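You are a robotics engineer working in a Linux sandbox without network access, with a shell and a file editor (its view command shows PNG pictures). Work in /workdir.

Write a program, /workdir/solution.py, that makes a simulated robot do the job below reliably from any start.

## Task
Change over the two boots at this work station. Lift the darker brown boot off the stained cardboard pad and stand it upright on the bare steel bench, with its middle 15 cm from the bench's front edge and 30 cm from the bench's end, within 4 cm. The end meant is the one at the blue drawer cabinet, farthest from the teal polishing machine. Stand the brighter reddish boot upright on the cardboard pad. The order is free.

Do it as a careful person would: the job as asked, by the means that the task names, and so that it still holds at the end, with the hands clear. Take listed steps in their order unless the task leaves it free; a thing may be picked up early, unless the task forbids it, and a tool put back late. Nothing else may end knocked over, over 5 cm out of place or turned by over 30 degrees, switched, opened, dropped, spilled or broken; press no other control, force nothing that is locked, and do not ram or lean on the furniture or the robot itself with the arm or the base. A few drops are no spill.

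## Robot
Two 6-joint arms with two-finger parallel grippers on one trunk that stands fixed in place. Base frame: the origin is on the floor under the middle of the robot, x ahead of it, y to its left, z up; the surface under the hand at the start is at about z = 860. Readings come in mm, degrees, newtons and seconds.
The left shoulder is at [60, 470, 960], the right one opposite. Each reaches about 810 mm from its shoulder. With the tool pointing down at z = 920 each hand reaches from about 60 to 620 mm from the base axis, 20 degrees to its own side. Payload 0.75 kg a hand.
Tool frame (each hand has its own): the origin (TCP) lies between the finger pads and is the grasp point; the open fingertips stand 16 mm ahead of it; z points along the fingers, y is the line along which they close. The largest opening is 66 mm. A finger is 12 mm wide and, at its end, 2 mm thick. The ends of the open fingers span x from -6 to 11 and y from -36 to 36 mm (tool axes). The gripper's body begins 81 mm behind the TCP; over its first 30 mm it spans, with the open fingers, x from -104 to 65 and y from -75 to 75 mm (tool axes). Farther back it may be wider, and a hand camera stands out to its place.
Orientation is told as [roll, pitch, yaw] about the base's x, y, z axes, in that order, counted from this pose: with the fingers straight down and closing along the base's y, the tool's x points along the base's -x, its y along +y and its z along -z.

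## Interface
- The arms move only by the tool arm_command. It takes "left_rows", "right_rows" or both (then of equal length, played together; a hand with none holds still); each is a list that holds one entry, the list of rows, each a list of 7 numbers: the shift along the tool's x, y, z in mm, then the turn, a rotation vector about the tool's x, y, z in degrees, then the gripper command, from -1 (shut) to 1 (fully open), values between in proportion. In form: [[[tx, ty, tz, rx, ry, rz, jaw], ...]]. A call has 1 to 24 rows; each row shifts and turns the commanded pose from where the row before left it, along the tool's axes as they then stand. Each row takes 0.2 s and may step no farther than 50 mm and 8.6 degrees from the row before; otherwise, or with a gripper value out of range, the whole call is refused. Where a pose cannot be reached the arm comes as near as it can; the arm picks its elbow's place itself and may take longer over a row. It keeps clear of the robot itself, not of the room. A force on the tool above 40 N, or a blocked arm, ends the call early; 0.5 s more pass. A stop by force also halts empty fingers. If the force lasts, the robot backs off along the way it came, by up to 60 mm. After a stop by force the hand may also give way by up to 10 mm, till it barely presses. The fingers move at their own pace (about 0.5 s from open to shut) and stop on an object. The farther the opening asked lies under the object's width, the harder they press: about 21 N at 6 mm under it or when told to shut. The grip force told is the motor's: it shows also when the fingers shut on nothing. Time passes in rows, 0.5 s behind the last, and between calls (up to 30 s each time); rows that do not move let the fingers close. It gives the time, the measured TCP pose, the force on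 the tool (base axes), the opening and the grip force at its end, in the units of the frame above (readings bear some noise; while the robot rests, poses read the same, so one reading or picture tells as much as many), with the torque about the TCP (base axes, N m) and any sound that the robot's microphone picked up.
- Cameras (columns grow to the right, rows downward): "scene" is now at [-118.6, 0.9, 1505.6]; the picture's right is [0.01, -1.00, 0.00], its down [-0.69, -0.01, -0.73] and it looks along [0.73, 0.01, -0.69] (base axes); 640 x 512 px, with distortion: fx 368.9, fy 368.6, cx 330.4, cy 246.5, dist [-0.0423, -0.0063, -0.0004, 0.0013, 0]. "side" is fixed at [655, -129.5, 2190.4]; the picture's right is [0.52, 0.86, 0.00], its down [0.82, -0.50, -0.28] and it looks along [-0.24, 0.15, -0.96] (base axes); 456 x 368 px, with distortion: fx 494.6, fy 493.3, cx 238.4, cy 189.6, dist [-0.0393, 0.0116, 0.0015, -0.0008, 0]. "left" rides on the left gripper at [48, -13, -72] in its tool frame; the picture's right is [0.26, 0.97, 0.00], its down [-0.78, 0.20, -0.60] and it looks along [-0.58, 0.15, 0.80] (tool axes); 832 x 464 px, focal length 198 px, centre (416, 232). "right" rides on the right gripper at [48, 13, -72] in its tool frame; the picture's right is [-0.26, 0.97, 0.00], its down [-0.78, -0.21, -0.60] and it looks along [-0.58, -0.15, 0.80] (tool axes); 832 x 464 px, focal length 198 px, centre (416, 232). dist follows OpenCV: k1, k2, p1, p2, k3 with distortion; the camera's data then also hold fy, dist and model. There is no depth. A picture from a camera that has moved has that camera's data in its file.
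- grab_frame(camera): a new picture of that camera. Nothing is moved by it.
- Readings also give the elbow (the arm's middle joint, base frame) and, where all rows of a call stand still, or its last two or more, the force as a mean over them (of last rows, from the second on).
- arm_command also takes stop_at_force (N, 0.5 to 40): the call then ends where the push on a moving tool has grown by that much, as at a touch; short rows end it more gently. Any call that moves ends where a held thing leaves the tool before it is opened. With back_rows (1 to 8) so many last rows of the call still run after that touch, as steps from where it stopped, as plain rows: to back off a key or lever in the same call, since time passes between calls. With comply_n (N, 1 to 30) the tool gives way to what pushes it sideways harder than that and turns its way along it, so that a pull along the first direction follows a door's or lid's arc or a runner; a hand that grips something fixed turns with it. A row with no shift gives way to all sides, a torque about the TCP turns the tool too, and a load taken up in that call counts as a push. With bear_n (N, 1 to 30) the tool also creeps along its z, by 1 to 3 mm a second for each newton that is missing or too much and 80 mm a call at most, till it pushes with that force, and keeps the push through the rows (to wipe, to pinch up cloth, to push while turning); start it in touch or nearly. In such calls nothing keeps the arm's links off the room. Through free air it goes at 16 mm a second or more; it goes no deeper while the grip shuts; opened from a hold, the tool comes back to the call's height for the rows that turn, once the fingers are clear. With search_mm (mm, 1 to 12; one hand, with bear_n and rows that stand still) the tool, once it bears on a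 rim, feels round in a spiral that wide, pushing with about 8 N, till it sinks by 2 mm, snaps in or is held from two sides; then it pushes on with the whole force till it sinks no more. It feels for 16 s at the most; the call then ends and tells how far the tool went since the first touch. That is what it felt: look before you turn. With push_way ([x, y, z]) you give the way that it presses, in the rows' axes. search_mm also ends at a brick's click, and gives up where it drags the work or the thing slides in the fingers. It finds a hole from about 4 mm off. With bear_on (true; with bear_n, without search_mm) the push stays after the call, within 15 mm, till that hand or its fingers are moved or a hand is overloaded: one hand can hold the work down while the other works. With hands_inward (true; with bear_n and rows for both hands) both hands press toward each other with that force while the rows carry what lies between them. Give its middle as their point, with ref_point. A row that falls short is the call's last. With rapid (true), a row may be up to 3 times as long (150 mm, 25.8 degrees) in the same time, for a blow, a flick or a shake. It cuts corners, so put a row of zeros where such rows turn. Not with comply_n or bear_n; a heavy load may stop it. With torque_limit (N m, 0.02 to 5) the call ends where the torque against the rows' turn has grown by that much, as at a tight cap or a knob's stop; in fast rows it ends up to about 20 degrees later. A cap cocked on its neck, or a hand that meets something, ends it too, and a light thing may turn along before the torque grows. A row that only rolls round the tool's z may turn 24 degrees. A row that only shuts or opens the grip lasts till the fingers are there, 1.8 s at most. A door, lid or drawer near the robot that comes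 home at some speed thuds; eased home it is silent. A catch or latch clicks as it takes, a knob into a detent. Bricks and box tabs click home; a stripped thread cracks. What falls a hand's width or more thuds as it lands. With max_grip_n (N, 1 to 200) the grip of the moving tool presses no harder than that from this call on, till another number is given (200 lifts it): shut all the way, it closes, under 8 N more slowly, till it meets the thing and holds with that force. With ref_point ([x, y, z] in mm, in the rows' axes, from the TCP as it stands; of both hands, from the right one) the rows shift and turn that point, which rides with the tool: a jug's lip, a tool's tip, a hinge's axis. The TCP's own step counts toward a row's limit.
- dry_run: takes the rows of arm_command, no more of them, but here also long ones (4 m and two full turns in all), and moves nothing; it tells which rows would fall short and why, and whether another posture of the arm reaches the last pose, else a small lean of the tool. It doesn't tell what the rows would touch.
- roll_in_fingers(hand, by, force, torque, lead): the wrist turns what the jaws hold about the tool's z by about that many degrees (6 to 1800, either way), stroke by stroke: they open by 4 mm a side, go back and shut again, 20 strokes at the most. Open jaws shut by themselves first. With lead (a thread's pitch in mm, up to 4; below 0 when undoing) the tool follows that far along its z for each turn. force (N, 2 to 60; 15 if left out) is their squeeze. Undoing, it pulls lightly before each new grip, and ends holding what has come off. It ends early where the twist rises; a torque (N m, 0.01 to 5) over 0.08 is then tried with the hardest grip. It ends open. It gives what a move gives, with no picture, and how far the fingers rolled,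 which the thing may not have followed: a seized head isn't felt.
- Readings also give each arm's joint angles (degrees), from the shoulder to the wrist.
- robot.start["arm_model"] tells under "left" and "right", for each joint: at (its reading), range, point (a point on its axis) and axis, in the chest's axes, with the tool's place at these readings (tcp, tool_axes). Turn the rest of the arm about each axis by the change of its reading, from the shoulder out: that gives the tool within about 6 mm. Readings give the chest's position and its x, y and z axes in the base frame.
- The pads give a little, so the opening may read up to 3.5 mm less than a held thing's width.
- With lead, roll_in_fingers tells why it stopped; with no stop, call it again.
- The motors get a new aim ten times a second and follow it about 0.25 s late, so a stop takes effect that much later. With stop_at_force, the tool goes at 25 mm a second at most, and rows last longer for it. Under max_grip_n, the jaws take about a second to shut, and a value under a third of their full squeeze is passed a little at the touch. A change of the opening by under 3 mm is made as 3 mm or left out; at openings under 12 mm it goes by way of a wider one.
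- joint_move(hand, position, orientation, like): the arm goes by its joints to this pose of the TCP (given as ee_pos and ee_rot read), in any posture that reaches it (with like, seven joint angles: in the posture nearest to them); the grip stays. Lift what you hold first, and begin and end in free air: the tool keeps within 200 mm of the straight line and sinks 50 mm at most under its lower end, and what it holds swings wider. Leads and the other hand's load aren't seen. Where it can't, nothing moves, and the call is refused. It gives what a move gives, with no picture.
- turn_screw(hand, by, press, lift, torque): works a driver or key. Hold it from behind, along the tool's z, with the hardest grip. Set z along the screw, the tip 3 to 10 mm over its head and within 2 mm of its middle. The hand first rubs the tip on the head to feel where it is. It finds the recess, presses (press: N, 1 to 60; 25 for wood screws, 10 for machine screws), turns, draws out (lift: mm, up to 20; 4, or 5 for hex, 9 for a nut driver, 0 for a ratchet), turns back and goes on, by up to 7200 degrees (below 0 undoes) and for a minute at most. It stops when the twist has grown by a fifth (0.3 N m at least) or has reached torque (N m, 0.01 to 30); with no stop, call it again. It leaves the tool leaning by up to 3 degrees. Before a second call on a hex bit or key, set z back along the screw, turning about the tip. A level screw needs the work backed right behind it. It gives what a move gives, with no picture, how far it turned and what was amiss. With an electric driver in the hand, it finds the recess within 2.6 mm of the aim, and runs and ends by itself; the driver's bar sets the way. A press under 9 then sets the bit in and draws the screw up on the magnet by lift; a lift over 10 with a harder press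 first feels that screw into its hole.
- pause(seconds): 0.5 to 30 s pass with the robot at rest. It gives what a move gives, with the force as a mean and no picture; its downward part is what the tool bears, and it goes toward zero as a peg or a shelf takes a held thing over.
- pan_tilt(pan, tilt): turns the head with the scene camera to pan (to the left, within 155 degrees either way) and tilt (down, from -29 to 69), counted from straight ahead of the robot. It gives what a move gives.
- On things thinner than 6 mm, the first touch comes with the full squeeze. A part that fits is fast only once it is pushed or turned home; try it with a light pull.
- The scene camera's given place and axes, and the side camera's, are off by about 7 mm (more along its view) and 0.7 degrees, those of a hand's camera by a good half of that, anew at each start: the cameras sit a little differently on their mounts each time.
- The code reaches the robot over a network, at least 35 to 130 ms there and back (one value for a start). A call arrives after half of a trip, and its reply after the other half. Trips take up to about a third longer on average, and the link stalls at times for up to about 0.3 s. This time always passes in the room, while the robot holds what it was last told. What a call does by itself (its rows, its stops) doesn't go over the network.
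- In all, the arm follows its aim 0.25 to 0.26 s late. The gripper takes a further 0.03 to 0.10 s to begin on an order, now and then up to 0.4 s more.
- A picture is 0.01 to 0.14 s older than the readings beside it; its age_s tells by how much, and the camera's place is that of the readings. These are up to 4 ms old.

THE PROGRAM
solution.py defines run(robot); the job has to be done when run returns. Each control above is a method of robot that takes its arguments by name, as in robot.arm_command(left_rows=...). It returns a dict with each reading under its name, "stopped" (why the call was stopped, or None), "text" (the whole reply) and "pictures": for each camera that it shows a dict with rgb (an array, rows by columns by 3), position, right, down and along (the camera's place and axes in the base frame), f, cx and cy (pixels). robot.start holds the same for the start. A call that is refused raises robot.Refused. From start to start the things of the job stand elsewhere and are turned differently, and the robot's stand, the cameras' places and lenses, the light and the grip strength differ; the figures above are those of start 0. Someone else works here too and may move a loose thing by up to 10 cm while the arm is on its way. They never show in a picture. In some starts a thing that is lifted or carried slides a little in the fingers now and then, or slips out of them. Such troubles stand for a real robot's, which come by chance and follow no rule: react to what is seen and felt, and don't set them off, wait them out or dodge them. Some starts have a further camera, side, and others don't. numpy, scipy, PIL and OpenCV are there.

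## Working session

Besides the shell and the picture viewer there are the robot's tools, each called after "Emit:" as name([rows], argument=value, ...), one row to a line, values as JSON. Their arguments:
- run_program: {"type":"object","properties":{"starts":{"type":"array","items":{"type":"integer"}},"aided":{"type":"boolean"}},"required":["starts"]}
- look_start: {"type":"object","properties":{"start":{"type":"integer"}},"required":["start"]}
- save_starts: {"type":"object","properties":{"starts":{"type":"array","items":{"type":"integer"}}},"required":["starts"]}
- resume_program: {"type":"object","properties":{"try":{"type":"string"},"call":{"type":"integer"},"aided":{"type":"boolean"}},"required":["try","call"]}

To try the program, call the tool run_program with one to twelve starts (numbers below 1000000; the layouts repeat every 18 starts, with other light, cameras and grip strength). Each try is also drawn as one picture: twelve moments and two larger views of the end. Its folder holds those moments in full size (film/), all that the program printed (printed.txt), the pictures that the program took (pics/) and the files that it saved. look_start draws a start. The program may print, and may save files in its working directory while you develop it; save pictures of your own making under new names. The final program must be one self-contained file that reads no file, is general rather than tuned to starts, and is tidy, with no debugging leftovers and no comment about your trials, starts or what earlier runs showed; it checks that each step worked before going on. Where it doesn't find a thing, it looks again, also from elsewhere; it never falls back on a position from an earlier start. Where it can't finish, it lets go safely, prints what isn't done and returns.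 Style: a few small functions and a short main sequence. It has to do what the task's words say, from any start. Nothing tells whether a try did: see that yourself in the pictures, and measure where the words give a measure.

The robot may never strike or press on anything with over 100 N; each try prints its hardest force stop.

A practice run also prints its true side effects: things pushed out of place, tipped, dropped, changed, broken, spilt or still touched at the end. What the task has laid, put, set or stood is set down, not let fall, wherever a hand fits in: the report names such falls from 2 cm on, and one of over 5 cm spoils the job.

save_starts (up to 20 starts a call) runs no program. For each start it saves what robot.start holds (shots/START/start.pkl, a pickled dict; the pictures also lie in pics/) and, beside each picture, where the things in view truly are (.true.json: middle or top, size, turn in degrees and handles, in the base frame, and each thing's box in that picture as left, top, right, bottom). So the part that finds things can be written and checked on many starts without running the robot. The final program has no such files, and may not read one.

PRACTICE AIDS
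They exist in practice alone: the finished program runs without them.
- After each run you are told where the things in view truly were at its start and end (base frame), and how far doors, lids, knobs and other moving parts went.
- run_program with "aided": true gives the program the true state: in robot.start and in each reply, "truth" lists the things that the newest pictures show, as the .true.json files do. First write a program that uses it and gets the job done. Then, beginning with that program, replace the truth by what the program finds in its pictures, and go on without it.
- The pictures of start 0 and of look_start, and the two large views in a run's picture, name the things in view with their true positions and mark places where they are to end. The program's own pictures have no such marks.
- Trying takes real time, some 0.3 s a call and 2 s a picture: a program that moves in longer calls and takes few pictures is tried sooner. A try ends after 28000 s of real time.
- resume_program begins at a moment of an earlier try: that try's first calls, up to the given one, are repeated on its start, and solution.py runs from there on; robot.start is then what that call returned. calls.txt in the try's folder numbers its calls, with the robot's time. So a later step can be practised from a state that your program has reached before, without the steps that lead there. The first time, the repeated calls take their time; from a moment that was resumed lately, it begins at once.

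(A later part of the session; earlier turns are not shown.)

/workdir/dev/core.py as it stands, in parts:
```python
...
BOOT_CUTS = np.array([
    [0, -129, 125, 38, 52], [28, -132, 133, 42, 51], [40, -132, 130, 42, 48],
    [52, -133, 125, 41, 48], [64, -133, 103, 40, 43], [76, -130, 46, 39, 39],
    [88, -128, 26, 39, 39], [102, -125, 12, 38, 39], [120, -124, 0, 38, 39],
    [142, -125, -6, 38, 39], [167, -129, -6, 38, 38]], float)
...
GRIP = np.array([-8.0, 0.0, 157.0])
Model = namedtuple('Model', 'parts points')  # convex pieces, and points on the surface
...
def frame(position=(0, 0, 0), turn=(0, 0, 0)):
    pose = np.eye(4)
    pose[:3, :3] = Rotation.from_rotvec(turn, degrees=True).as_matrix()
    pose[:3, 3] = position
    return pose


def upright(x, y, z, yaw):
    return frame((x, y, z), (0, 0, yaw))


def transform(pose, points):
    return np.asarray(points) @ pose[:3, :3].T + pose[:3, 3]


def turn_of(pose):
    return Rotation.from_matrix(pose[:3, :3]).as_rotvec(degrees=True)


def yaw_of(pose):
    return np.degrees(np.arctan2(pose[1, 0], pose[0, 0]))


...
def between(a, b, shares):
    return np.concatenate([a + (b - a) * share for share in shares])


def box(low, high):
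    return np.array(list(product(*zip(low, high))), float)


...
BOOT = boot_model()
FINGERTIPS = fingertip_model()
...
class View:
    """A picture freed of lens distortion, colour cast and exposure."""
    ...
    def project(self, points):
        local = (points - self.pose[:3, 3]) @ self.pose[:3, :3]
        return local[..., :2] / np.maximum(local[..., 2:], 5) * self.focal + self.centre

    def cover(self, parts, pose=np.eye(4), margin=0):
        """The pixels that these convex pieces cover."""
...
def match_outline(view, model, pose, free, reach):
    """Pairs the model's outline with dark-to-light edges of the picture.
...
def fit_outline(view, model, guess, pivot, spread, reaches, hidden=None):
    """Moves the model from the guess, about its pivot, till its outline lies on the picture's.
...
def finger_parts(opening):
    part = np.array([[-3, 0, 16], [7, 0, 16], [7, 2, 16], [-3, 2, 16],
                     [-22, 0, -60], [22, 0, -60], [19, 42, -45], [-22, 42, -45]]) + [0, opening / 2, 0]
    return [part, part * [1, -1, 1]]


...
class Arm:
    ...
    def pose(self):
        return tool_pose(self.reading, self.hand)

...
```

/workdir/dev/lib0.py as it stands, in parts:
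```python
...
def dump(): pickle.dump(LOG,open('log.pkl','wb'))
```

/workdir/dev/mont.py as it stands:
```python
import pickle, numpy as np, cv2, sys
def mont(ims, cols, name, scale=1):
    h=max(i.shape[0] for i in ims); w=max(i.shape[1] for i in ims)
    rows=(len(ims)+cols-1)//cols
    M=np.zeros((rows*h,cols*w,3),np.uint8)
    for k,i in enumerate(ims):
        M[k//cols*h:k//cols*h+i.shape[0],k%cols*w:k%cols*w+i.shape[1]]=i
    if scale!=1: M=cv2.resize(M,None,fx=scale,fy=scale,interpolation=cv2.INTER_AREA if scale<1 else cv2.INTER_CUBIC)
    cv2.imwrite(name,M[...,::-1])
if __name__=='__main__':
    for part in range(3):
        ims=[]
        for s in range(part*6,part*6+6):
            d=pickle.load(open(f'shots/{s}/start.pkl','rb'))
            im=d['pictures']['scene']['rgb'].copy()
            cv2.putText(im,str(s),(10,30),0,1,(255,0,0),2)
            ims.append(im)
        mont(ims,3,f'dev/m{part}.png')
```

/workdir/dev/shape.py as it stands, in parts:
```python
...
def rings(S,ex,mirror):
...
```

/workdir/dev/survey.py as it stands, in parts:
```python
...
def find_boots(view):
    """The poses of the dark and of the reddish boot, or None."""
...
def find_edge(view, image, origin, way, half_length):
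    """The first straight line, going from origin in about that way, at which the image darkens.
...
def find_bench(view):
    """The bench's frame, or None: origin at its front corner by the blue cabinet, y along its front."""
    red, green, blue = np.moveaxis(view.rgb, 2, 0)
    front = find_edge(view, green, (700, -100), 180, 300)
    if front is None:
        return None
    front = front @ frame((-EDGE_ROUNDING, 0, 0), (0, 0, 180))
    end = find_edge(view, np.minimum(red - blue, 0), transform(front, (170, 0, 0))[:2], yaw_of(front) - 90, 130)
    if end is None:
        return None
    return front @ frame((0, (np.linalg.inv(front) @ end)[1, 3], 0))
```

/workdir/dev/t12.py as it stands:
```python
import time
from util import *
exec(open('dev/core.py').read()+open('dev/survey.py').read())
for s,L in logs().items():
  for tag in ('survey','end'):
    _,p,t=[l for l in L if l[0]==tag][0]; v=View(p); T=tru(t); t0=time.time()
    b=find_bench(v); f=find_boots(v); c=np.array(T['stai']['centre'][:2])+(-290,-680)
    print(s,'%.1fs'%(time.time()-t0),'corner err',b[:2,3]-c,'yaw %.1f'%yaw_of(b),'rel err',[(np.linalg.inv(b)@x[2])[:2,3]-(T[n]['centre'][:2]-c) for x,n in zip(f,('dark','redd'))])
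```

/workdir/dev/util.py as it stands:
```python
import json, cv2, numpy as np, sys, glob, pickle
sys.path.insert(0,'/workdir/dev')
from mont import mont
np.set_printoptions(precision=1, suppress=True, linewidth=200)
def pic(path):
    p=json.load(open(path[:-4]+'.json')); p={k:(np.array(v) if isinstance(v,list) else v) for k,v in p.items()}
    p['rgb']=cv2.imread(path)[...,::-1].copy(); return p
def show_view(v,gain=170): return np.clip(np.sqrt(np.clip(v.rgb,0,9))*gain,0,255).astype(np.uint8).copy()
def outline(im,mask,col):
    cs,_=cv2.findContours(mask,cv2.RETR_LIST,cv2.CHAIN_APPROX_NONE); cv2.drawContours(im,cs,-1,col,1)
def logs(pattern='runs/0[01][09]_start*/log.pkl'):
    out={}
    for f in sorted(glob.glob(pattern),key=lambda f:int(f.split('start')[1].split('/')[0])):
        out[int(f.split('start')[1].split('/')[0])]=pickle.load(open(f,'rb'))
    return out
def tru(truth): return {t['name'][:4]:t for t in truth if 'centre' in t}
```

View /workdir/dev/a.png

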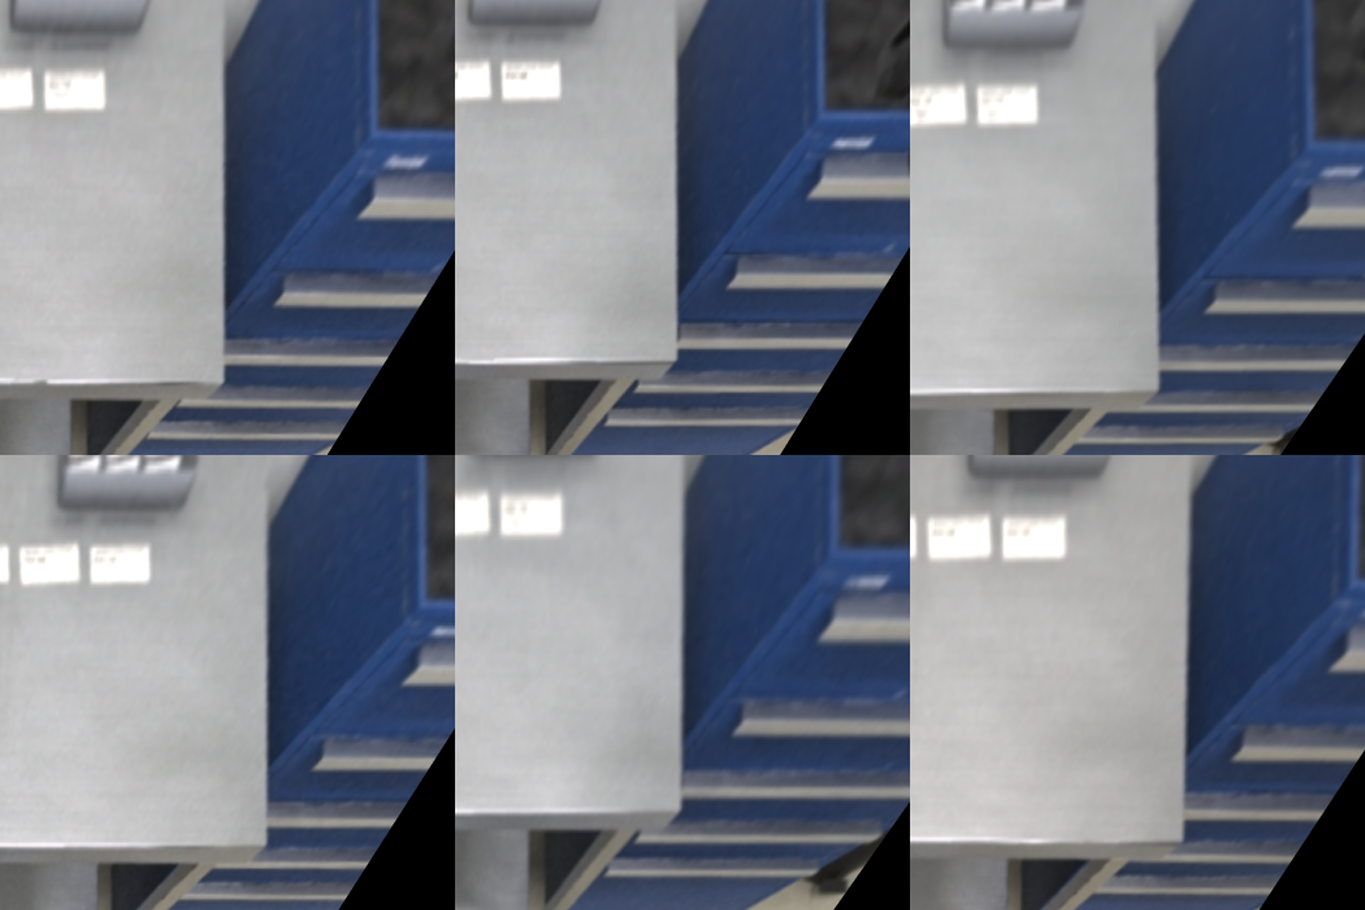

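```bash
cd /workdir && python3 - <<'E'
s=open('dev/survey.py').read()
s=s.replace('''    end = find_edge(view, np.minimum(red - blue, 0), transform(front, (170, 0, 0))[:2], yaw_of(front) - 90, 130)
''','''    unblue = np.minimum(red / (blue + 0.01), 0.95)
    end = find_edge(view, unblue, transform(front, (200, 0, 0))[:2], yaw_of(front) - 90, 130)
''')
open('dev/survey.py','w').write(s)
E
python3 dev/t12.py
```

```text
18 1.5s corner err [14.5  3.7] yaw -0.2 rel err [array([10.5,  8.2]), array([1.9, 6.7])]
18 1.5s corner err [14.5  3.7] yaw -0.2 rel err [array([10.2,  8.3]), array([2. , 6.8])]
19 1.5s corner err [-2.5  6.5] yaw 0.2 rel err [array([ -3.8, -13.6]), array([ -7.2, -18.1])]
19 1.7s corner err [0.5 5.4] yaw 0.7 rel err [array([ -1.4, -14.7]), array([ -3.9, -17.6])]
20 1.7s corner err [ 4.7 13.1] yaw 1.0 rel err [array([7.5, 2.3]), array([6.1, 3.1])]
20 1.7s corner err [ 4.7 13.1] yaw 1.0 rel err [array([7.3, 2.4]), array([6.4, 3.2])]
21 1.7s corner err [  0.2 -10.3] yaw -0.2 rel err [array([-5.4, -7.2]), array([ -3.9, -10.7])]
21 1.7s corner err [  1.8 -13.7] yaw 0.2 rel err [array([-1.7, -6.1]), array([ 0.9, -8.2])]
22 1.7s corner err [ 5.1 -3. ] yaw 0.5 rel err [array([16.8, 11.8]), array([ 6.1, 10.5])]
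22 1.7s corner err [ 6.6 -4.3] yaw 0.7 rel err [array([18.1, 11.8]), array([ 7.2, 11.5])]
23 1.8s corner err [  8.  -25.8] yaw -0.0 rel err [array([19.6, 23.7]), array([ 7.6, 26. ])]
23 1.8s corner err [  8.  -25.9] yaw -0.0 rel err [array([19.2, 23.7]), array([ 7.7, 26.1])]
24 1.7s corner err [  4.2 -10.9] yaw 1.0 rel err [array([2.5, 1.7]), array([3. , 0.5])]
24 1.9s corner err [ 2.7 -9.2] yaw 0.7 rel err [array([1.4, 1.2]), array([ 1.5, -0.9])]
25 1.8s corner err [-9.5 13.6] yaw -0.2 rel err [array([-1.1, -3.3]), array([-1.8, -8. ])]
25 1.9s corner err [-6.5 10.5] yaw 0.2 rel err [array([ 0.9, -2.4]), array([ 1.3, -5.5])]
26 1.7s corner err [7.7 6.3] yaw 0.2 rel err [array([5.9, 0.5]), array([ 1.9, -1.6])]
26 1.7s corner err [7.7 6.3] yaw 0.2 rel err [array([6.1, 0.4]), array([ 1.9, -1.4])]
27 1.8s corner err [ 12.  -15.9] yaw -0.0 rel err [array([3.7, 5. ]), array([-2.5,  3.4])]
27 1.8s corner err [ 12.  -15.9] yaw -0.0 rel err [array([4.1, 4.8]), array([-1.5,  3.9])]
28 1.8s corner err [-11.5  -0.2] yaw -0.2 rel err [array([ 6.5, -0.7]), array([ 3.8, -2.1])]
28 1.7s corner err [-11.5  -0.2] yaw -0.2 rel err [array([ 6.5, -0.7]), array([ 3.9, -1.9])]
29 1.6s corner err [-15.   19.4] yaw -0.8 rel err [array([ 5.2, -5.9]), array([ 2.8, -8.1])]
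29 1.7s corner err [-14.7  21.2] yaw -1.0 rel err [array([ 2.2, -6.6]), array([-1.2, -9.5])]
30 1.8s corner err [0.5 6.8] yaw 0.7 rel err [array([ 4.5, -3.4]), array([ 4.4, -4.6])]
30 1.7s corner err [0.5 6.9] yaw 0.7 rel err [array([ 4.4, -3.5]), array([ 4.4, -4.7])]
31 1.7s corner err [1.4 0.3] yaw -1.5 rel err [array([9.1, 4.3]), array([2.4, 1. ])]
31 1.8s corner err [ 3.1 -1.4] yaw -1.3 rel err [array([10. ,  4.8]), array([3.5, 2.4])]
32 1.8s corner err [-11.4   9.6] yaw -0.5 rel err [array([ 4.3, -1.5]), array([ 2.7, -3.6])]
32 1.8s corner err [-12.8  11.1] yaw -1.0 rel err [array([ 0.2, -0.6]), array([-1.9, -4.3])]
33 1.7s corner err [6. 0.] yaw -0.0 rel err [array([4.9, 4.3]), array([0.2, 3.2])]
33 1.7s corner err [6. 0.] yaw -0.0 rel err [array([5.1, 4.3]), array([-0. ,  3.2])]
34 1.7s corner err [-8.5  4.2] yaw 0.2 rel err [array([2.9, 0.1]), array([ 2.5, -1.7])]
34 1.8s corner err [-8.5  2.2] yaw 0.2 rel err [array([3. , 2.1]), array([2.6, 0.4])]
35 1.7s corner err [11.2 -1. ] yaw 0.7 rel err [array([5.1, 1.4]), array([ 2.3, -0.7])]
35 1.8s corner err [11.2 -1. ] yaw 0.7 rel err [array([5.1, 1.3]), array([ 2.2, -0.8])]
```

```bash
cd /workdir && cat > dev/t14.py <<'E'
import time
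from util import *
exec(open('dev/core.py').read()+open('dev/survey.py').read())
ims=[]
rng=np.random.default_rng(1)
for s,L in logs().items():
    D={}
    for l in L: D.setdefault(l[0],[]).append(l[1:])
    mount=D['mount'][0][0]
    v=View(D['calL'][0][0]); tool=v.pose@np.linalg.inv(mount)
    seen,sh=fit_outline(v,FINGERTIPS,tool,np.zeros(3),(5,5,5,0,0,0),(20,14,9,5,3,3)); err=np.linalg.inv(seen)@tool
    v=View(D['calR'][0][0]); tool=v.pose@np.linalg.inv(D['mount'][0][1])
    _,shR=fit_outline(v,FINGERTIPS,tool,np.zeros(3),(5,5,5,0,0,0),(20,14,9,5,3,3))
    print(s,'calib %.2f %.2f'%(sh,shR),err[:3,3])
    for n,o in (('dark','redd'),('redd','dark')):
        T=tru(D[n+'V'][1][1]); mk=lambda t: upright(*t['centre'][:2],t['foot_top_z'][0],t['yaw'])
        true,other=mk(T[n]),mk(T[o])
        v=View(D[n+'V'][0][0]); tool=v.pose@np.linalg.inv(mount); v.pose=tool@err@mount
        hid=v.cover(finger_parts(66),tool,3); t0=time.time()
        off=frame([*rng.uniform(-40,40,2),0]); fits=[]
        for dx,dy in product((-30,0,30),repeat=2):
            sft=frame((dx,dy,0))@off
            fits.append(fit_outline(v,BOOT,sft@true,GRIP,(12,12,8,3,3,5),(25,18,12,8,5,3,3),hid))
        b,sh=max(fits,key=lambda f:f[1])
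        print('   ',n,'V %.2f'%sh,np.array([f[1]*10 for f in fits]).round().astype(int),transform(b,GRIP)-transform(true,GRIP),turn_of(np.linalg.inv(true)@b),'%.1fs'%(time.time()-t0),end='')
        im=show_view(v,210); outline(im,v.cover(BOOT.parts,b),(0,255,0)); ims.append(im[:260,170:670])
        v=View(D[n+'N'][0][0]); tool=v.pose@np.linalg.inv(mount); v.pose=tool@err@mount
        hid=v.cover(finger_parts(66),tool,3)
        b2,sh=fit_outline(v,BOOT,b,GRIP,(6,6,6,1.5,1.5,1.5),(25,18,12,8,5,3,3),hid)
        print('  N %.2f'%sh,transform(np.linalg.inv(b)@b2,GRIP)-GRIP,turn_of(np.linalg.inv(b)@b2))
        im=show_view(v,210); outline(im,v.cover(BOOT.parts,b2),(0,255,0)); ims.append(im[:260,120:620])
mont(ims[:24],4,'dev/a.png',1)
E
python3 dev/t14.py
```

```text
18 calib 1.00 1.00 [-7.9  3.6  7.5]
    dark V 0.95 [10  4  3 10  9  2  4  2  2] [ -0.3   6.5 -14.3] [4.5 2.  3. ] 0.3s  N 0.78 [-2.8 -0.1  5.9] [-1.4  0.8 -0.9]
    redd V 0.79 [8 3 1 8 8 3 8 8 6] [ -6.7   6.2 -10.9] [-4.5 -2.3  1.5] 0.3s  N 0.55 [2.5 3.  4.8] [1.2 0.6 1.4]
19 calib 1.00 1.00 [ 3.5  0.3 -3. ]
    dark V 0.97 [ 1  9  6  9 10 10 10 10  9] [11.1  1.5 -1.1] [ 1.8 -2.8  0.8] 0.2s  N 0.85 [0.2 5.2 0.7] [-0.4 -0.3 -0.7]
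    redd V 0.74 [7 7 7 7 7 7 2 4 4] [ 9.2  4.1 -4.9] [ 0.3 -2.1 -2.2] 0.3s  N 0.60 [-0.8  2.8  2. ] [-0.1  0.1  0.2]
20 calib 1.00 1.00 [-4.4 -3.6  0.3]
    dark V 0.92 [0 1 9 1 9 9 1 9 9] [ 8.5 -1.   7.4] [-0.7  0.2  3.4] 0.3s  N 0.75 [-0.9  4.9 -2.7] [-0.6 -0.   0.3]
    redd V 0.87 [6 9 8 8 8 8 8 8 8] [12.2  1.5  2.2] [-1.7  0.9  0.8] 0.2s  N 0.55 [-1.4  8.5  0.8] [-3.9 -0.3  2.7]
21 calib 1.00 1.00 [-1.2  0.7  4.6]
    dark V 0.86 [1 9 8 8 9 2 8 8 4] [10.2 11.2 -0.9] [ 1.5 -3.   2.4] 0.3s  N 0.78 [  1.5   9.1 -21.3] [ 0.8 -2.8 -0. ]
    redd V 0.80 [0 1 1 5 8 8 5 8 8] [13.1 14.2 -2.7] [-0.1 -3.  -1.4] 0.2s  N 0.63 [-3.5  1.5  0.9] [ 1.4 -0.5 -0.8]
22 calib 1.00 1.00 [ 3.8 -0.5 -2. ]
    dark V 0.92 [2 9 9 9 9 9 9 9 9] [ 2.5 -1.6 -5.1] [2.5 1.  1.6] 0.2s  N 0.81 [1.  0.2 3.2] [-0.8 -0.  -1.1]
    redd V 0.79 [0 1 2 5 8 8 8 8 8] [ 1.6 -2.1 -6.9] [ 2.1  1.  -1.4] 0.2s  N 0.62 [0.1 1.7 3.5] [-1.1  0.   1.3]
23 calib 1.00 1.00 [-2.8  1.3 -2.2]
    dark V 0.86 [1 8 8 6 8 9 2 1 2] [ -1.8  -4.8 -10.3] [ 4.6 -0.3 -0.9] 0.2s  N 0.82 [ 2.3 -2.7  8. ] [-2.  -0.  -0.7]
    redd V 0.80 [7 2 1 8 3 1 3 1 0] [ -7.2  -2.  -10.1] [ 3.7  1.1 -4.8] 0.2s  N 0.70 [ 2.7 -5.   2.3] [ 0.3 -0.3  0.3]
24 calib 0.98 1.00 [-3.4 -1.8  7.8]
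    dark V 0.90 [9 9 9 4 5 1 2 3 2] [  5.1  17.7 -10.8] [ 4.3 -0.7  4.9] 0.2s  N 0.76 [-6.6  1.7  4. ] [-0.5  0.3 -0.1]
    redd V 0.79 [3 4 5 2 7 8 0 2 4] [  5.9  15.  -11.3] [ 4.2 -0.6  1.4] 0.2s  N 0.49 [-2.7 -0.6  3.5] [ 0.5  0.4 -1.1]
25 calib 0.97 1.00 [-0.1  1.5  5.4]
    dark V 0.89 [2 3 2 9 7 2 9 9 1] [ 5.2 -2.6 -1. ] [2.1 0.7 2. ] 0.2s  N 0.77 [0.9 1.  1.1] [-0.9  0.1 -1.3]
    redd V 0.69 [3 6 7 4 7 6 2 7 7] [ 4.5 -0.8 -4.5] [ 1.3  0.8 -0.7] 0.3s  N 0.58 [-0.3  3.8  2.8] [-1.4 -0.4  0.9]
26 calib 1.00 1.00 [-0.9  0.8 -0.9]
    dark V 0.93 [9 3 2 9 9 4 9 9 4] [ 5.1 -4.9  4.4] [-0.3 -1.7 -0.2] 0.3s  N 0.88 [ 1.8  1.8 -0.7] [-0.4 -0.3  0.3]
    redd V 0.87 [8 9 2 9 8 2 8 4 4] [ 8.2 -4.5 -0.9] [-0.6 -0.9 -3.2] 0.3s  N 0.64 [0.8 3.7 1.1] [-0.7 -0.1  0.6]
27 calib 0.98 1.00 [ 5.5 -3.6 -3.3]
    dark V 0.87 [1 2 2 1 2 2 9 9 2] [  9.6 -11.    9.1] [-0.5  1.1  0.7] 0.3s  N 0.82 [1.2 1.5 3.9] [-1.5  0.1  0.5]
    redd V 0.79 [0 0 8 4 8 8 4 8 8] [ 9.9 -9.8  0.6] [-0.6  2.4 -1.8] 0.2s  N 0.55 [ 1.9  0.5 -0.5] [ 0.  -0.3 -0.2]
28 calib 0.98 1.00 [2.5 3.3 2.4]
    dark V 0.93 [9 2 2 9 4 2 5 1 1] [-0.8 -9.5 -6.1] [2.6 2.9 0.7] 0.3s  N 0.77 [4.  1.  5.3] [-2.8  0.   0.2]
    redd V 0.80 [5 8 8 8 8 4 3 7 1] [ -2.9 -11.9  -7.7] [ 2.3  3.  -1.3] 0.2s  N 0.63 [4.4 1.8 3.8] [-1.4  0.4  0.8]
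29 calib 0.98 1.00 [ 3.4 -2.3 -2.9]
    dark V 0.91 [9 9 9 9 9 9 3 9 5] [ 5.3 -0.9  1.2] [ 0.4 -0.9  1.5] 0.2s  N 0.88 [ 0.1  2.3 -1. ] [-0.3 -0.3  0.2]
    redd V 0.85 [5 9 6 8 8 7 8 8 8] [ 5.9  0.6 -0.7] [-0.4 -0.5 -1.6] 0.3s  N 0.65 [-0.7  1.4 -0.3] [-0.3 -0.2  0.8]
30 calib 1.00 1.00 [ 2.3 -0.1 -1. ]
    dark V 0.93 [1 2 1 9 4 2 9 9 3] [9.7 3.3 5.9] [-0.7 -0.4  3.8] 0.3s  N 0.72 [-3.3  6.3 -2.6] [-1.6 -0.2  0.8]
    redd V 0.88 [9 9 9 9 9 5 9 5 5] [12.9  4.1 -0.1] [-0.8 -1.   1.1] 0.2s  N 0.64 [-4.4  2.5 -1. ] [ 0.5 -0.6 -0.5]
31 calib 0.98 1.00 [ 4.   0.6 -5.5]
    dark V 0.92 [9 4 4 9 9 3 9 9 4] [ -1.9   6.1 -12.2] [ 4.5 -0.1  1.3] 0.3s  N 0.75 [-0.8 -0.2  4.1] [-1.   0.3 -0.6]
    redd V 0.76 [0 0 6 2 8 8 2 6 7] [ -2.    8.  -10.6] [ 4.2 -1.  -1.5] 0.3s  N 0.64 [-0.5 -0.7  4.2] [0.1 0.3 0.2]
32 calib 1.00 1.00 [-3.1 -1.3  4.7]
    dark V 0.93 [9 9 2 9 9 4 9 2 2] [7.4 0.1 1.5] [-0.1  1.7  4.7] 0.3s  N 0.77 [-1.8  3.2 -1.3] [-0.3  0.1 -0.4]
    redd V 0.81 [8 8 8 8 8 5 2 2 1] [ 8.3 -1.1 -2.1] [-1.2  1.4  1.8] 0.2s  N 0.52 [-3.2  6.   0.8] [-3.2 -0.3  2.6]
33 calib 1.00 1.00 [-2.6 -3.6  1.7]
    dark V 0.94 [0 1 1 1 9 9 1 9 9] [ 7.8  0.9 -3.6] [ 2.1 -1.   1.4] 0.2s  N 0.72 [1.2 3.6 1.2] [-1.6 -0.1  0. ]
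    redd V 0.84 [8 8 7 8 8 8 8 8 8] [ 7.5  4.2 -6. ] [ 0.7 -0.7 -1.8] 0.3s  N 0.60 [ 0.6 -0.9  0.8] [ 1.8 -0.1 -1.6]
34 calib 1.00 1.00 [-4.8  2.   4.3]
    dark V 0.93 [9 9 9 9 9 9 3 3 4] [ 2.9 -6.3 -0.7] [ 1.9 -1.  -1.6] 0.2s  N 0.80 [5.2 2.4 2.2] [-2.1 -0.2  0.4]
    redd V 0.78 [1 1 3 7 8 5 8 8 5] [ 1.4 -6.  -3.7] [ 0.9 -0.1 -4.5] 0.3s  N 0.56 [ 2.6 -1.6  0.6] [ 1.5 -0.4 -1. ]
35 calib 1.00 1.00 [ 1.8 -2.4  2.7]
    dark V 0.92 [9 8 3 9 4 3 9 4 3] [ 5.7 -1.7 -0.6] [ 1.8 -2.2  0.2] 0.3s  N 0.71 [1.8 3.1 0.7] [-1.  -0.1 -0.1]
    redd V 0.81 [0 1 1 8 8 8 8 8 8] [ 5.1  0.7 -3.4] [ 0.2 -1.3 -2.8] 0.2s  N 0.55 [0.2 0.4 2. ] [ 0.6  0.1 -0. ]
```

View /workdir/dev/a.png

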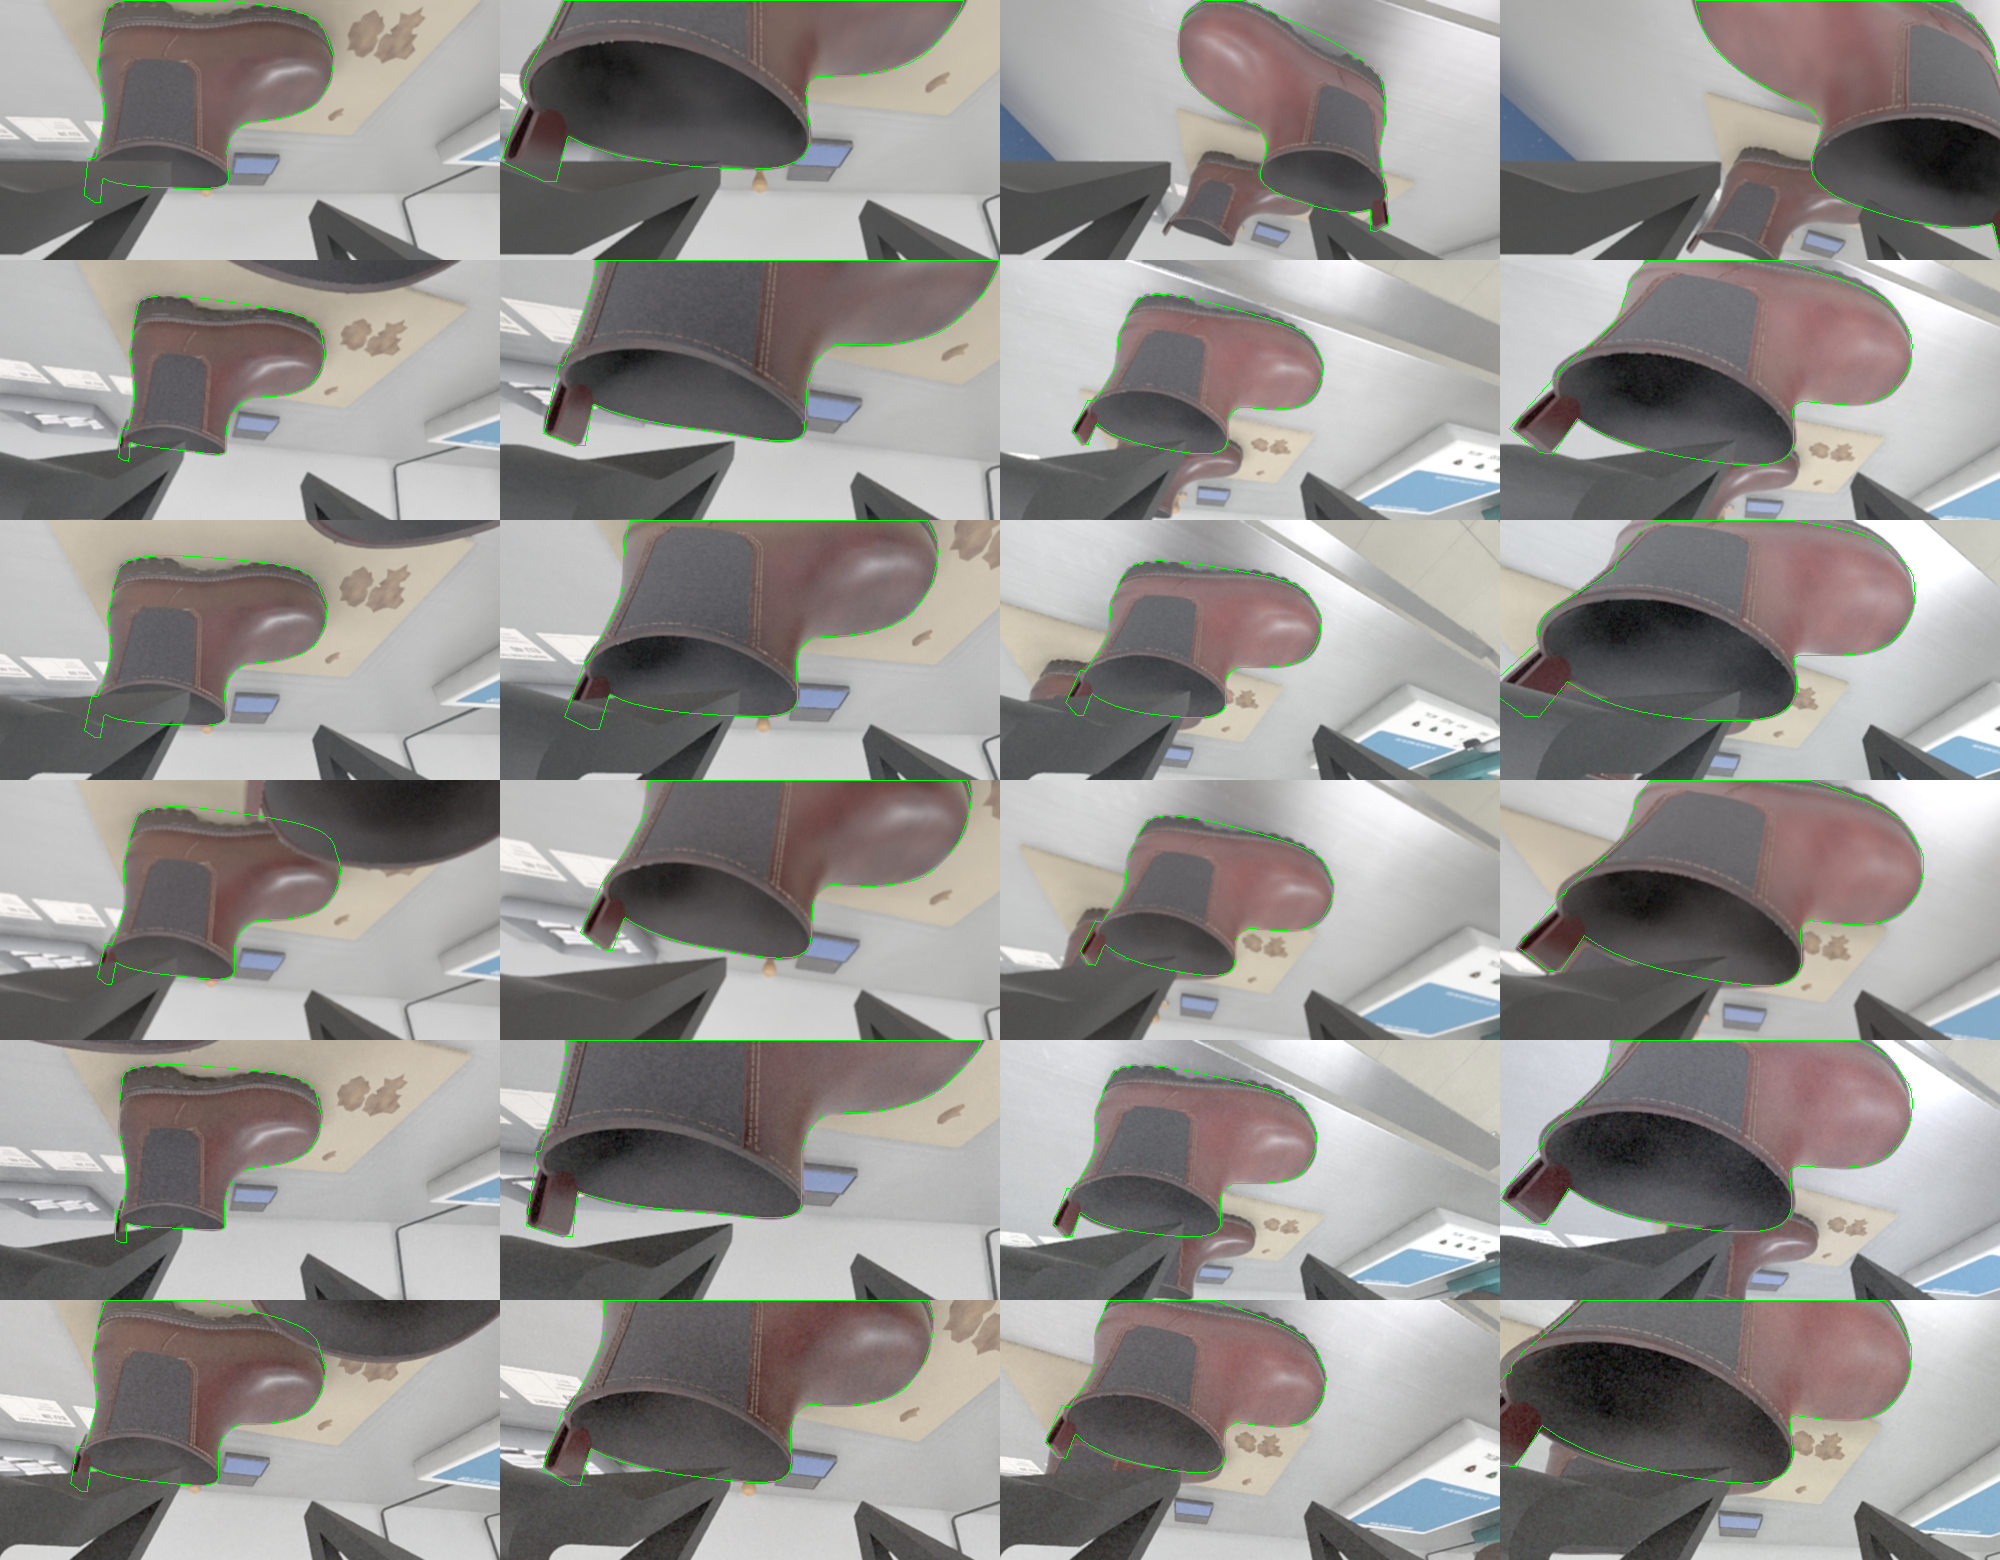

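```bash
cd /workdir && cat > dev/refit.py <<'E'
import time
from util import *
exec(open('dev/core.py').read()+open('dev/survey.py').read())
def model(P,mirror,scale=1.):
    cuts=P[:66].reshape(11,6); rimA,rimB,r0,r1,tx0,tx1,tw,tz=P[66:74]
    angle=np.linspace(0,2*np.pi,48,endpoint=False); angle+=0.2*np.sin(2*angle); rings=[]
    for z,(back,front,bw,fw,bs,fs) in zip(BOOT_CUTS[:,0],cuts):
        ro=(r0+r1*min(1,z/120))/50
        c,s=(np.sign(v)*abs(v)**ro for v in (np.cos(angle),np.sin(angle))); u=(c+1)/2
        rings.append(np.stack([back+(front-back)*u,s*(bw+(fw-bw)*u)+mirror*(bs+(fs-bs)*u),z+0*u],1))
    rings[-1][:,2]+=rimA*c+rimB*c**2
    pairs=list(zip(rings,rings[1:])); tab=box((tx0,-tw,160),(tx1,tw,tz))
    pts=np.vstack([between(a,b,(0,.5)) for a,b in pairs]+[rings[-1],between(tab[::2],tab[1::2],(.4,.6,.8,1))])
    return Model([np.vstack(p) for p in pairs]+[tab],pts[KEEP] if KEEP is not None else pts)
P0=np.r_[np.c_[BOOT_CUTS[:,1:],np.zeros((11,2))].ravel(),2,6.3,30,16.5,-134,-129,8,196]
KEEP=None; pts=model(P0,1).points; KEEP=~((abs(pts[:,0]+15)<45)&(pts[:,2]<52))
items=[]
for s,L in logs().items():
    D={}
    for l in L: D.setdefault(l[0],[]).append(l[1:])
    mount=D['mount'][0][0]
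    v=View(D['calL'][0][0]); tool=v.pose@np.linalg.inv(mount)
    seen,sh=fit_outline(v,FINGERTIPS,tool,np.zeros(3),(5,5,5,0,0,0),(20,14,9,5,3,3)); err=np.linalg.inv(seen)@tool
    for n,o in (('dark','redd'),('redd','dark')):
        T=tru(D[n+'V'][1][1]); mk=lambda t: upright(*t['centre'][:2],t['foot_top_z'][0],t['yaw'])
        true,other=mk(T[n]),mk(T[o]); b=true
        for tag in 'VN':
            v=View(D[n+tag][0][0]); tool=v.pose@np.linalg.inv(mount); v.pose=tool@err@mount
            hid=v.cover(finger_parts(66),tool,3)
            b,sh=max([fit_outline(v,BOOT,frame((dx,dy,0))@b,GRIP,(12,12,8,3,3,5),(25,18,12,8,5,3,3),hid) for dx,dy in product((-12,0,12),repeat=2)],key=lambda f:f[1])
            items.append(dict(s=s,n=n,tag=tag,v=v,hid=hid,b=b,m=1 if n=='dark' else -1,true=true))
    v=View(D['survey'][0][0]); f=find_boots(v)
    for k,n in enumerate(('dark','redd')):
        items.append(dict(s=s,n=n,tag='S',v=v,hid=v.cover(BOOT.parts,f[1-k][2],2),b=f[k][2],m=1 if n=='dark' else -1,true=None))
P=P0.copy(); n=len(P)
# priors: stay near the start, and smooth changes between cuts
A=[np.eye(n)/4]
for k in range(6):
    for i in range(10):
        r=np.zeros((1,n)); r[0,i*6+k]=1; r[0,i*6+6+k]=-1; A.append(r/(1.0 if k>=2 else 2.5))
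for k in (64,65): r=np.zeros((1,n)); r[0,k]=1; A.append(r/.05)
A=np.vstack(A)*4
for it in range(7):
    H=A.T@A; g=H@(P-P0); stats={}
    M={m:model(P,m) for m in (1,-1)}
    dP={m:np.stack([(model(P+d*.01,m).points-M[m].points)/.01 for d in np.eye(n)],-1) for m in (1,-1)}
    for I in items:
        v,m=I['v'],M[I['m']]
        sp=(12,12,12,.7,.7,8) if I['tag']=='S' else (12,12,12,6,6,6)
        I['b'],sh=fit_outline(v,m,I['b'],GRIP,sp,(5,3,3),I['hid']); b=I['b']
        stats.setdefault(I['n']+I['tag'],[]).append(sh)
        free=np.zeros(v.light.shape,np.float32); free[3:-3,3:-3]=1; free[I['hid']>0]=0
        p,e,nr,tr=match_outline(v,m,b,free,3 if I['tag']=='S' else 6)
        idx=np.array([np.argmin(abs(m.points-q).sum(1)) for q in p])
        res=lambda q,bb=b: ((v.project(transform(bb,q))-e)*nr).sum(1)
        r=res(p); G=np.stack([(res(p+d*.01)-r)/.01 for d in np.eye(3)],1)
        Js=np.einsum('ik,ikn->in',G,dP[I['m']][idx])
        Jp=np.stack([(res(p,b@frame(GRIP+d[:3]*.01,d[3:]*.01)@frame(-GRIP))-r)/.01 for d in np.eye(6)],1)
        w=1/(1+r**2)
        Hpp=Jp.T*w@Jp+np.diag(1/np.array(sp)**2.); Hsp=Js.T*w@Jp
        H+=Js.T*w@Js-Hsp@np.linalg.solve(Hpp,Hsp.T); g+=Js.T*w@r-Hsp@np.linalg.solve(Hpp,Jp.T*w@r)
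    # hold the overall size and place
    for k,val in (((12,18),None),):
        pass
    C=np.zeros((3,n)); C[0,6]=1; C[1,7]=1; C[2,73]=1; C*=30
    H+=C.T@C; g+=C.T@C@(P-P0)
    P-=np.linalg.solve(H,g)
    print(it,{k:round(float(np.mean(x)),2) for k,x in stats.items()})
print(np.c_[BOOT_CUTS[:,0],P[:66].reshape(11,6)]); print(P[66:])
pickle.dump(P,open('dev/P.pkl','wb'))
for n_ in ('dark','redd'):
    V=[I for I in items if I['n']==n_ and I['tag']=='V']; N=[I for I in items if I['n']==n_ and I['tag']=='N']
    d=np.array([np.r_[transform(np.linalg.inv(a['b'])@b['b'],GRIP)-GRIP,turn_of(np.linalg.inv(a['b'])@b['b'])] for a,b in zip(V,N)])
    e=np.array([np.r_[transform(np.linalg.inv(a['true'])@a['b'],GRIP)-GRIP,turn_of(np.linalg.inv(a['true'])@a['b'])] for a in V])
    print(n_,'V->N',np.median(d,0),d.std(0),'V-true',np.median(e,0),e.std(0))
E
time python3 dev/refit.py
```

```text
0 {'darkV': 0.91, 'darkN': 0.79, 'reddV': 0.79, 'reddN': 0.63, 'darkS': 0.9, 'reddS': 0.94}
1 {'darkV': 0.92, 'darkN': 0.81, 'reddV': 0.81, 'reddN': 0.64, 'darkS': 0.9, 'reddS': 0.95}
2 {'darkV': 0.93, 'darkN': 0.83, 'reddV': 0.82, 'reddN': 0.66, 'darkS': 0.9, 'reddS': 0.95}
3 {'darkV': 0.93, 'darkN': 0.83, 'reddV': 0.82, 'reddN': 0.66, 'darkS': 0.9, 'reddS': 0.95}
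4 {'darkV': 0.92, 'darkN': 0.84, 'reddV': 0.83, 'reddN': 0.68, 'darkS': 0.9, 'reddS': 0.95}
5 {'darkV': 0.93, 'darkN': 0.84, 'reddV': 0.83, 'reddN': 0.69, 'darkS': 0.91, 'reddS': 0.95}
6 {'darkV': 0.92, 'darkN': 0.83, 'reddV': 0.84, 'reddN': 0.69, 'darkS': 0.9, 'reddS': 0.95}
[[   0.  -130.3  124.4   37.4   53.5   -0.5    0.2]
 [  28.  -132.   133.    41.6   52.3   -0.1    1.9]
 [  40.  -131.4  130.4   41.6   48.9   -0.2    2.1]
 [  52.  -132.6  126.7   40.6   48.9   -0.     1.9]
 [  64.  -132.9  104.5   39.6   43.7   -0.1    0.2]
 [  76.  -129.5   46.5   38.6   39.6   -0.2   -0.3]
 [  88.  -127.6   25.8   38.7   39.6   -0.4   -0.4]
 [ 102.  -125.1   11.    37.7   39.7   -0.4   -0.3]
 [ 120.  -123.1   -0.1   37.7   39.8   -0.4   -0.2]
 [ 142.  -123.8   -6.    37.6   40.    -0.3   -0.1]
 [ 167.  -129.1   -6.5   37.5   39.3   -0.    -0. ]]
[   2.2    7.7   30.6   14.7 -133.3 -128.5    7.5  196. ]
dark V->N [ 1.2  2.5  1.  -1.5  0.1  0.2] [2.7 2.7 6.  1.3 0.6 0.5] V-true [-0.5 -3.9 -1.6  0.9 -0.   1.1] [6.8 4.  6.5 1.9 1.6 1.8]
redd V->N [-0.7  3.9  2.7 -0.3  0.3  0.6] [2.4 3.  2.4 2.  0.3 2.3] V-true [-0.5 -4.2 -4.2 -0.3 -0.3 -0.9] [7.2 5.5 4.1 1.9 1.6 1.9]
real	0m57.168s
user	0m56.664s
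sys	0m1.040s
```

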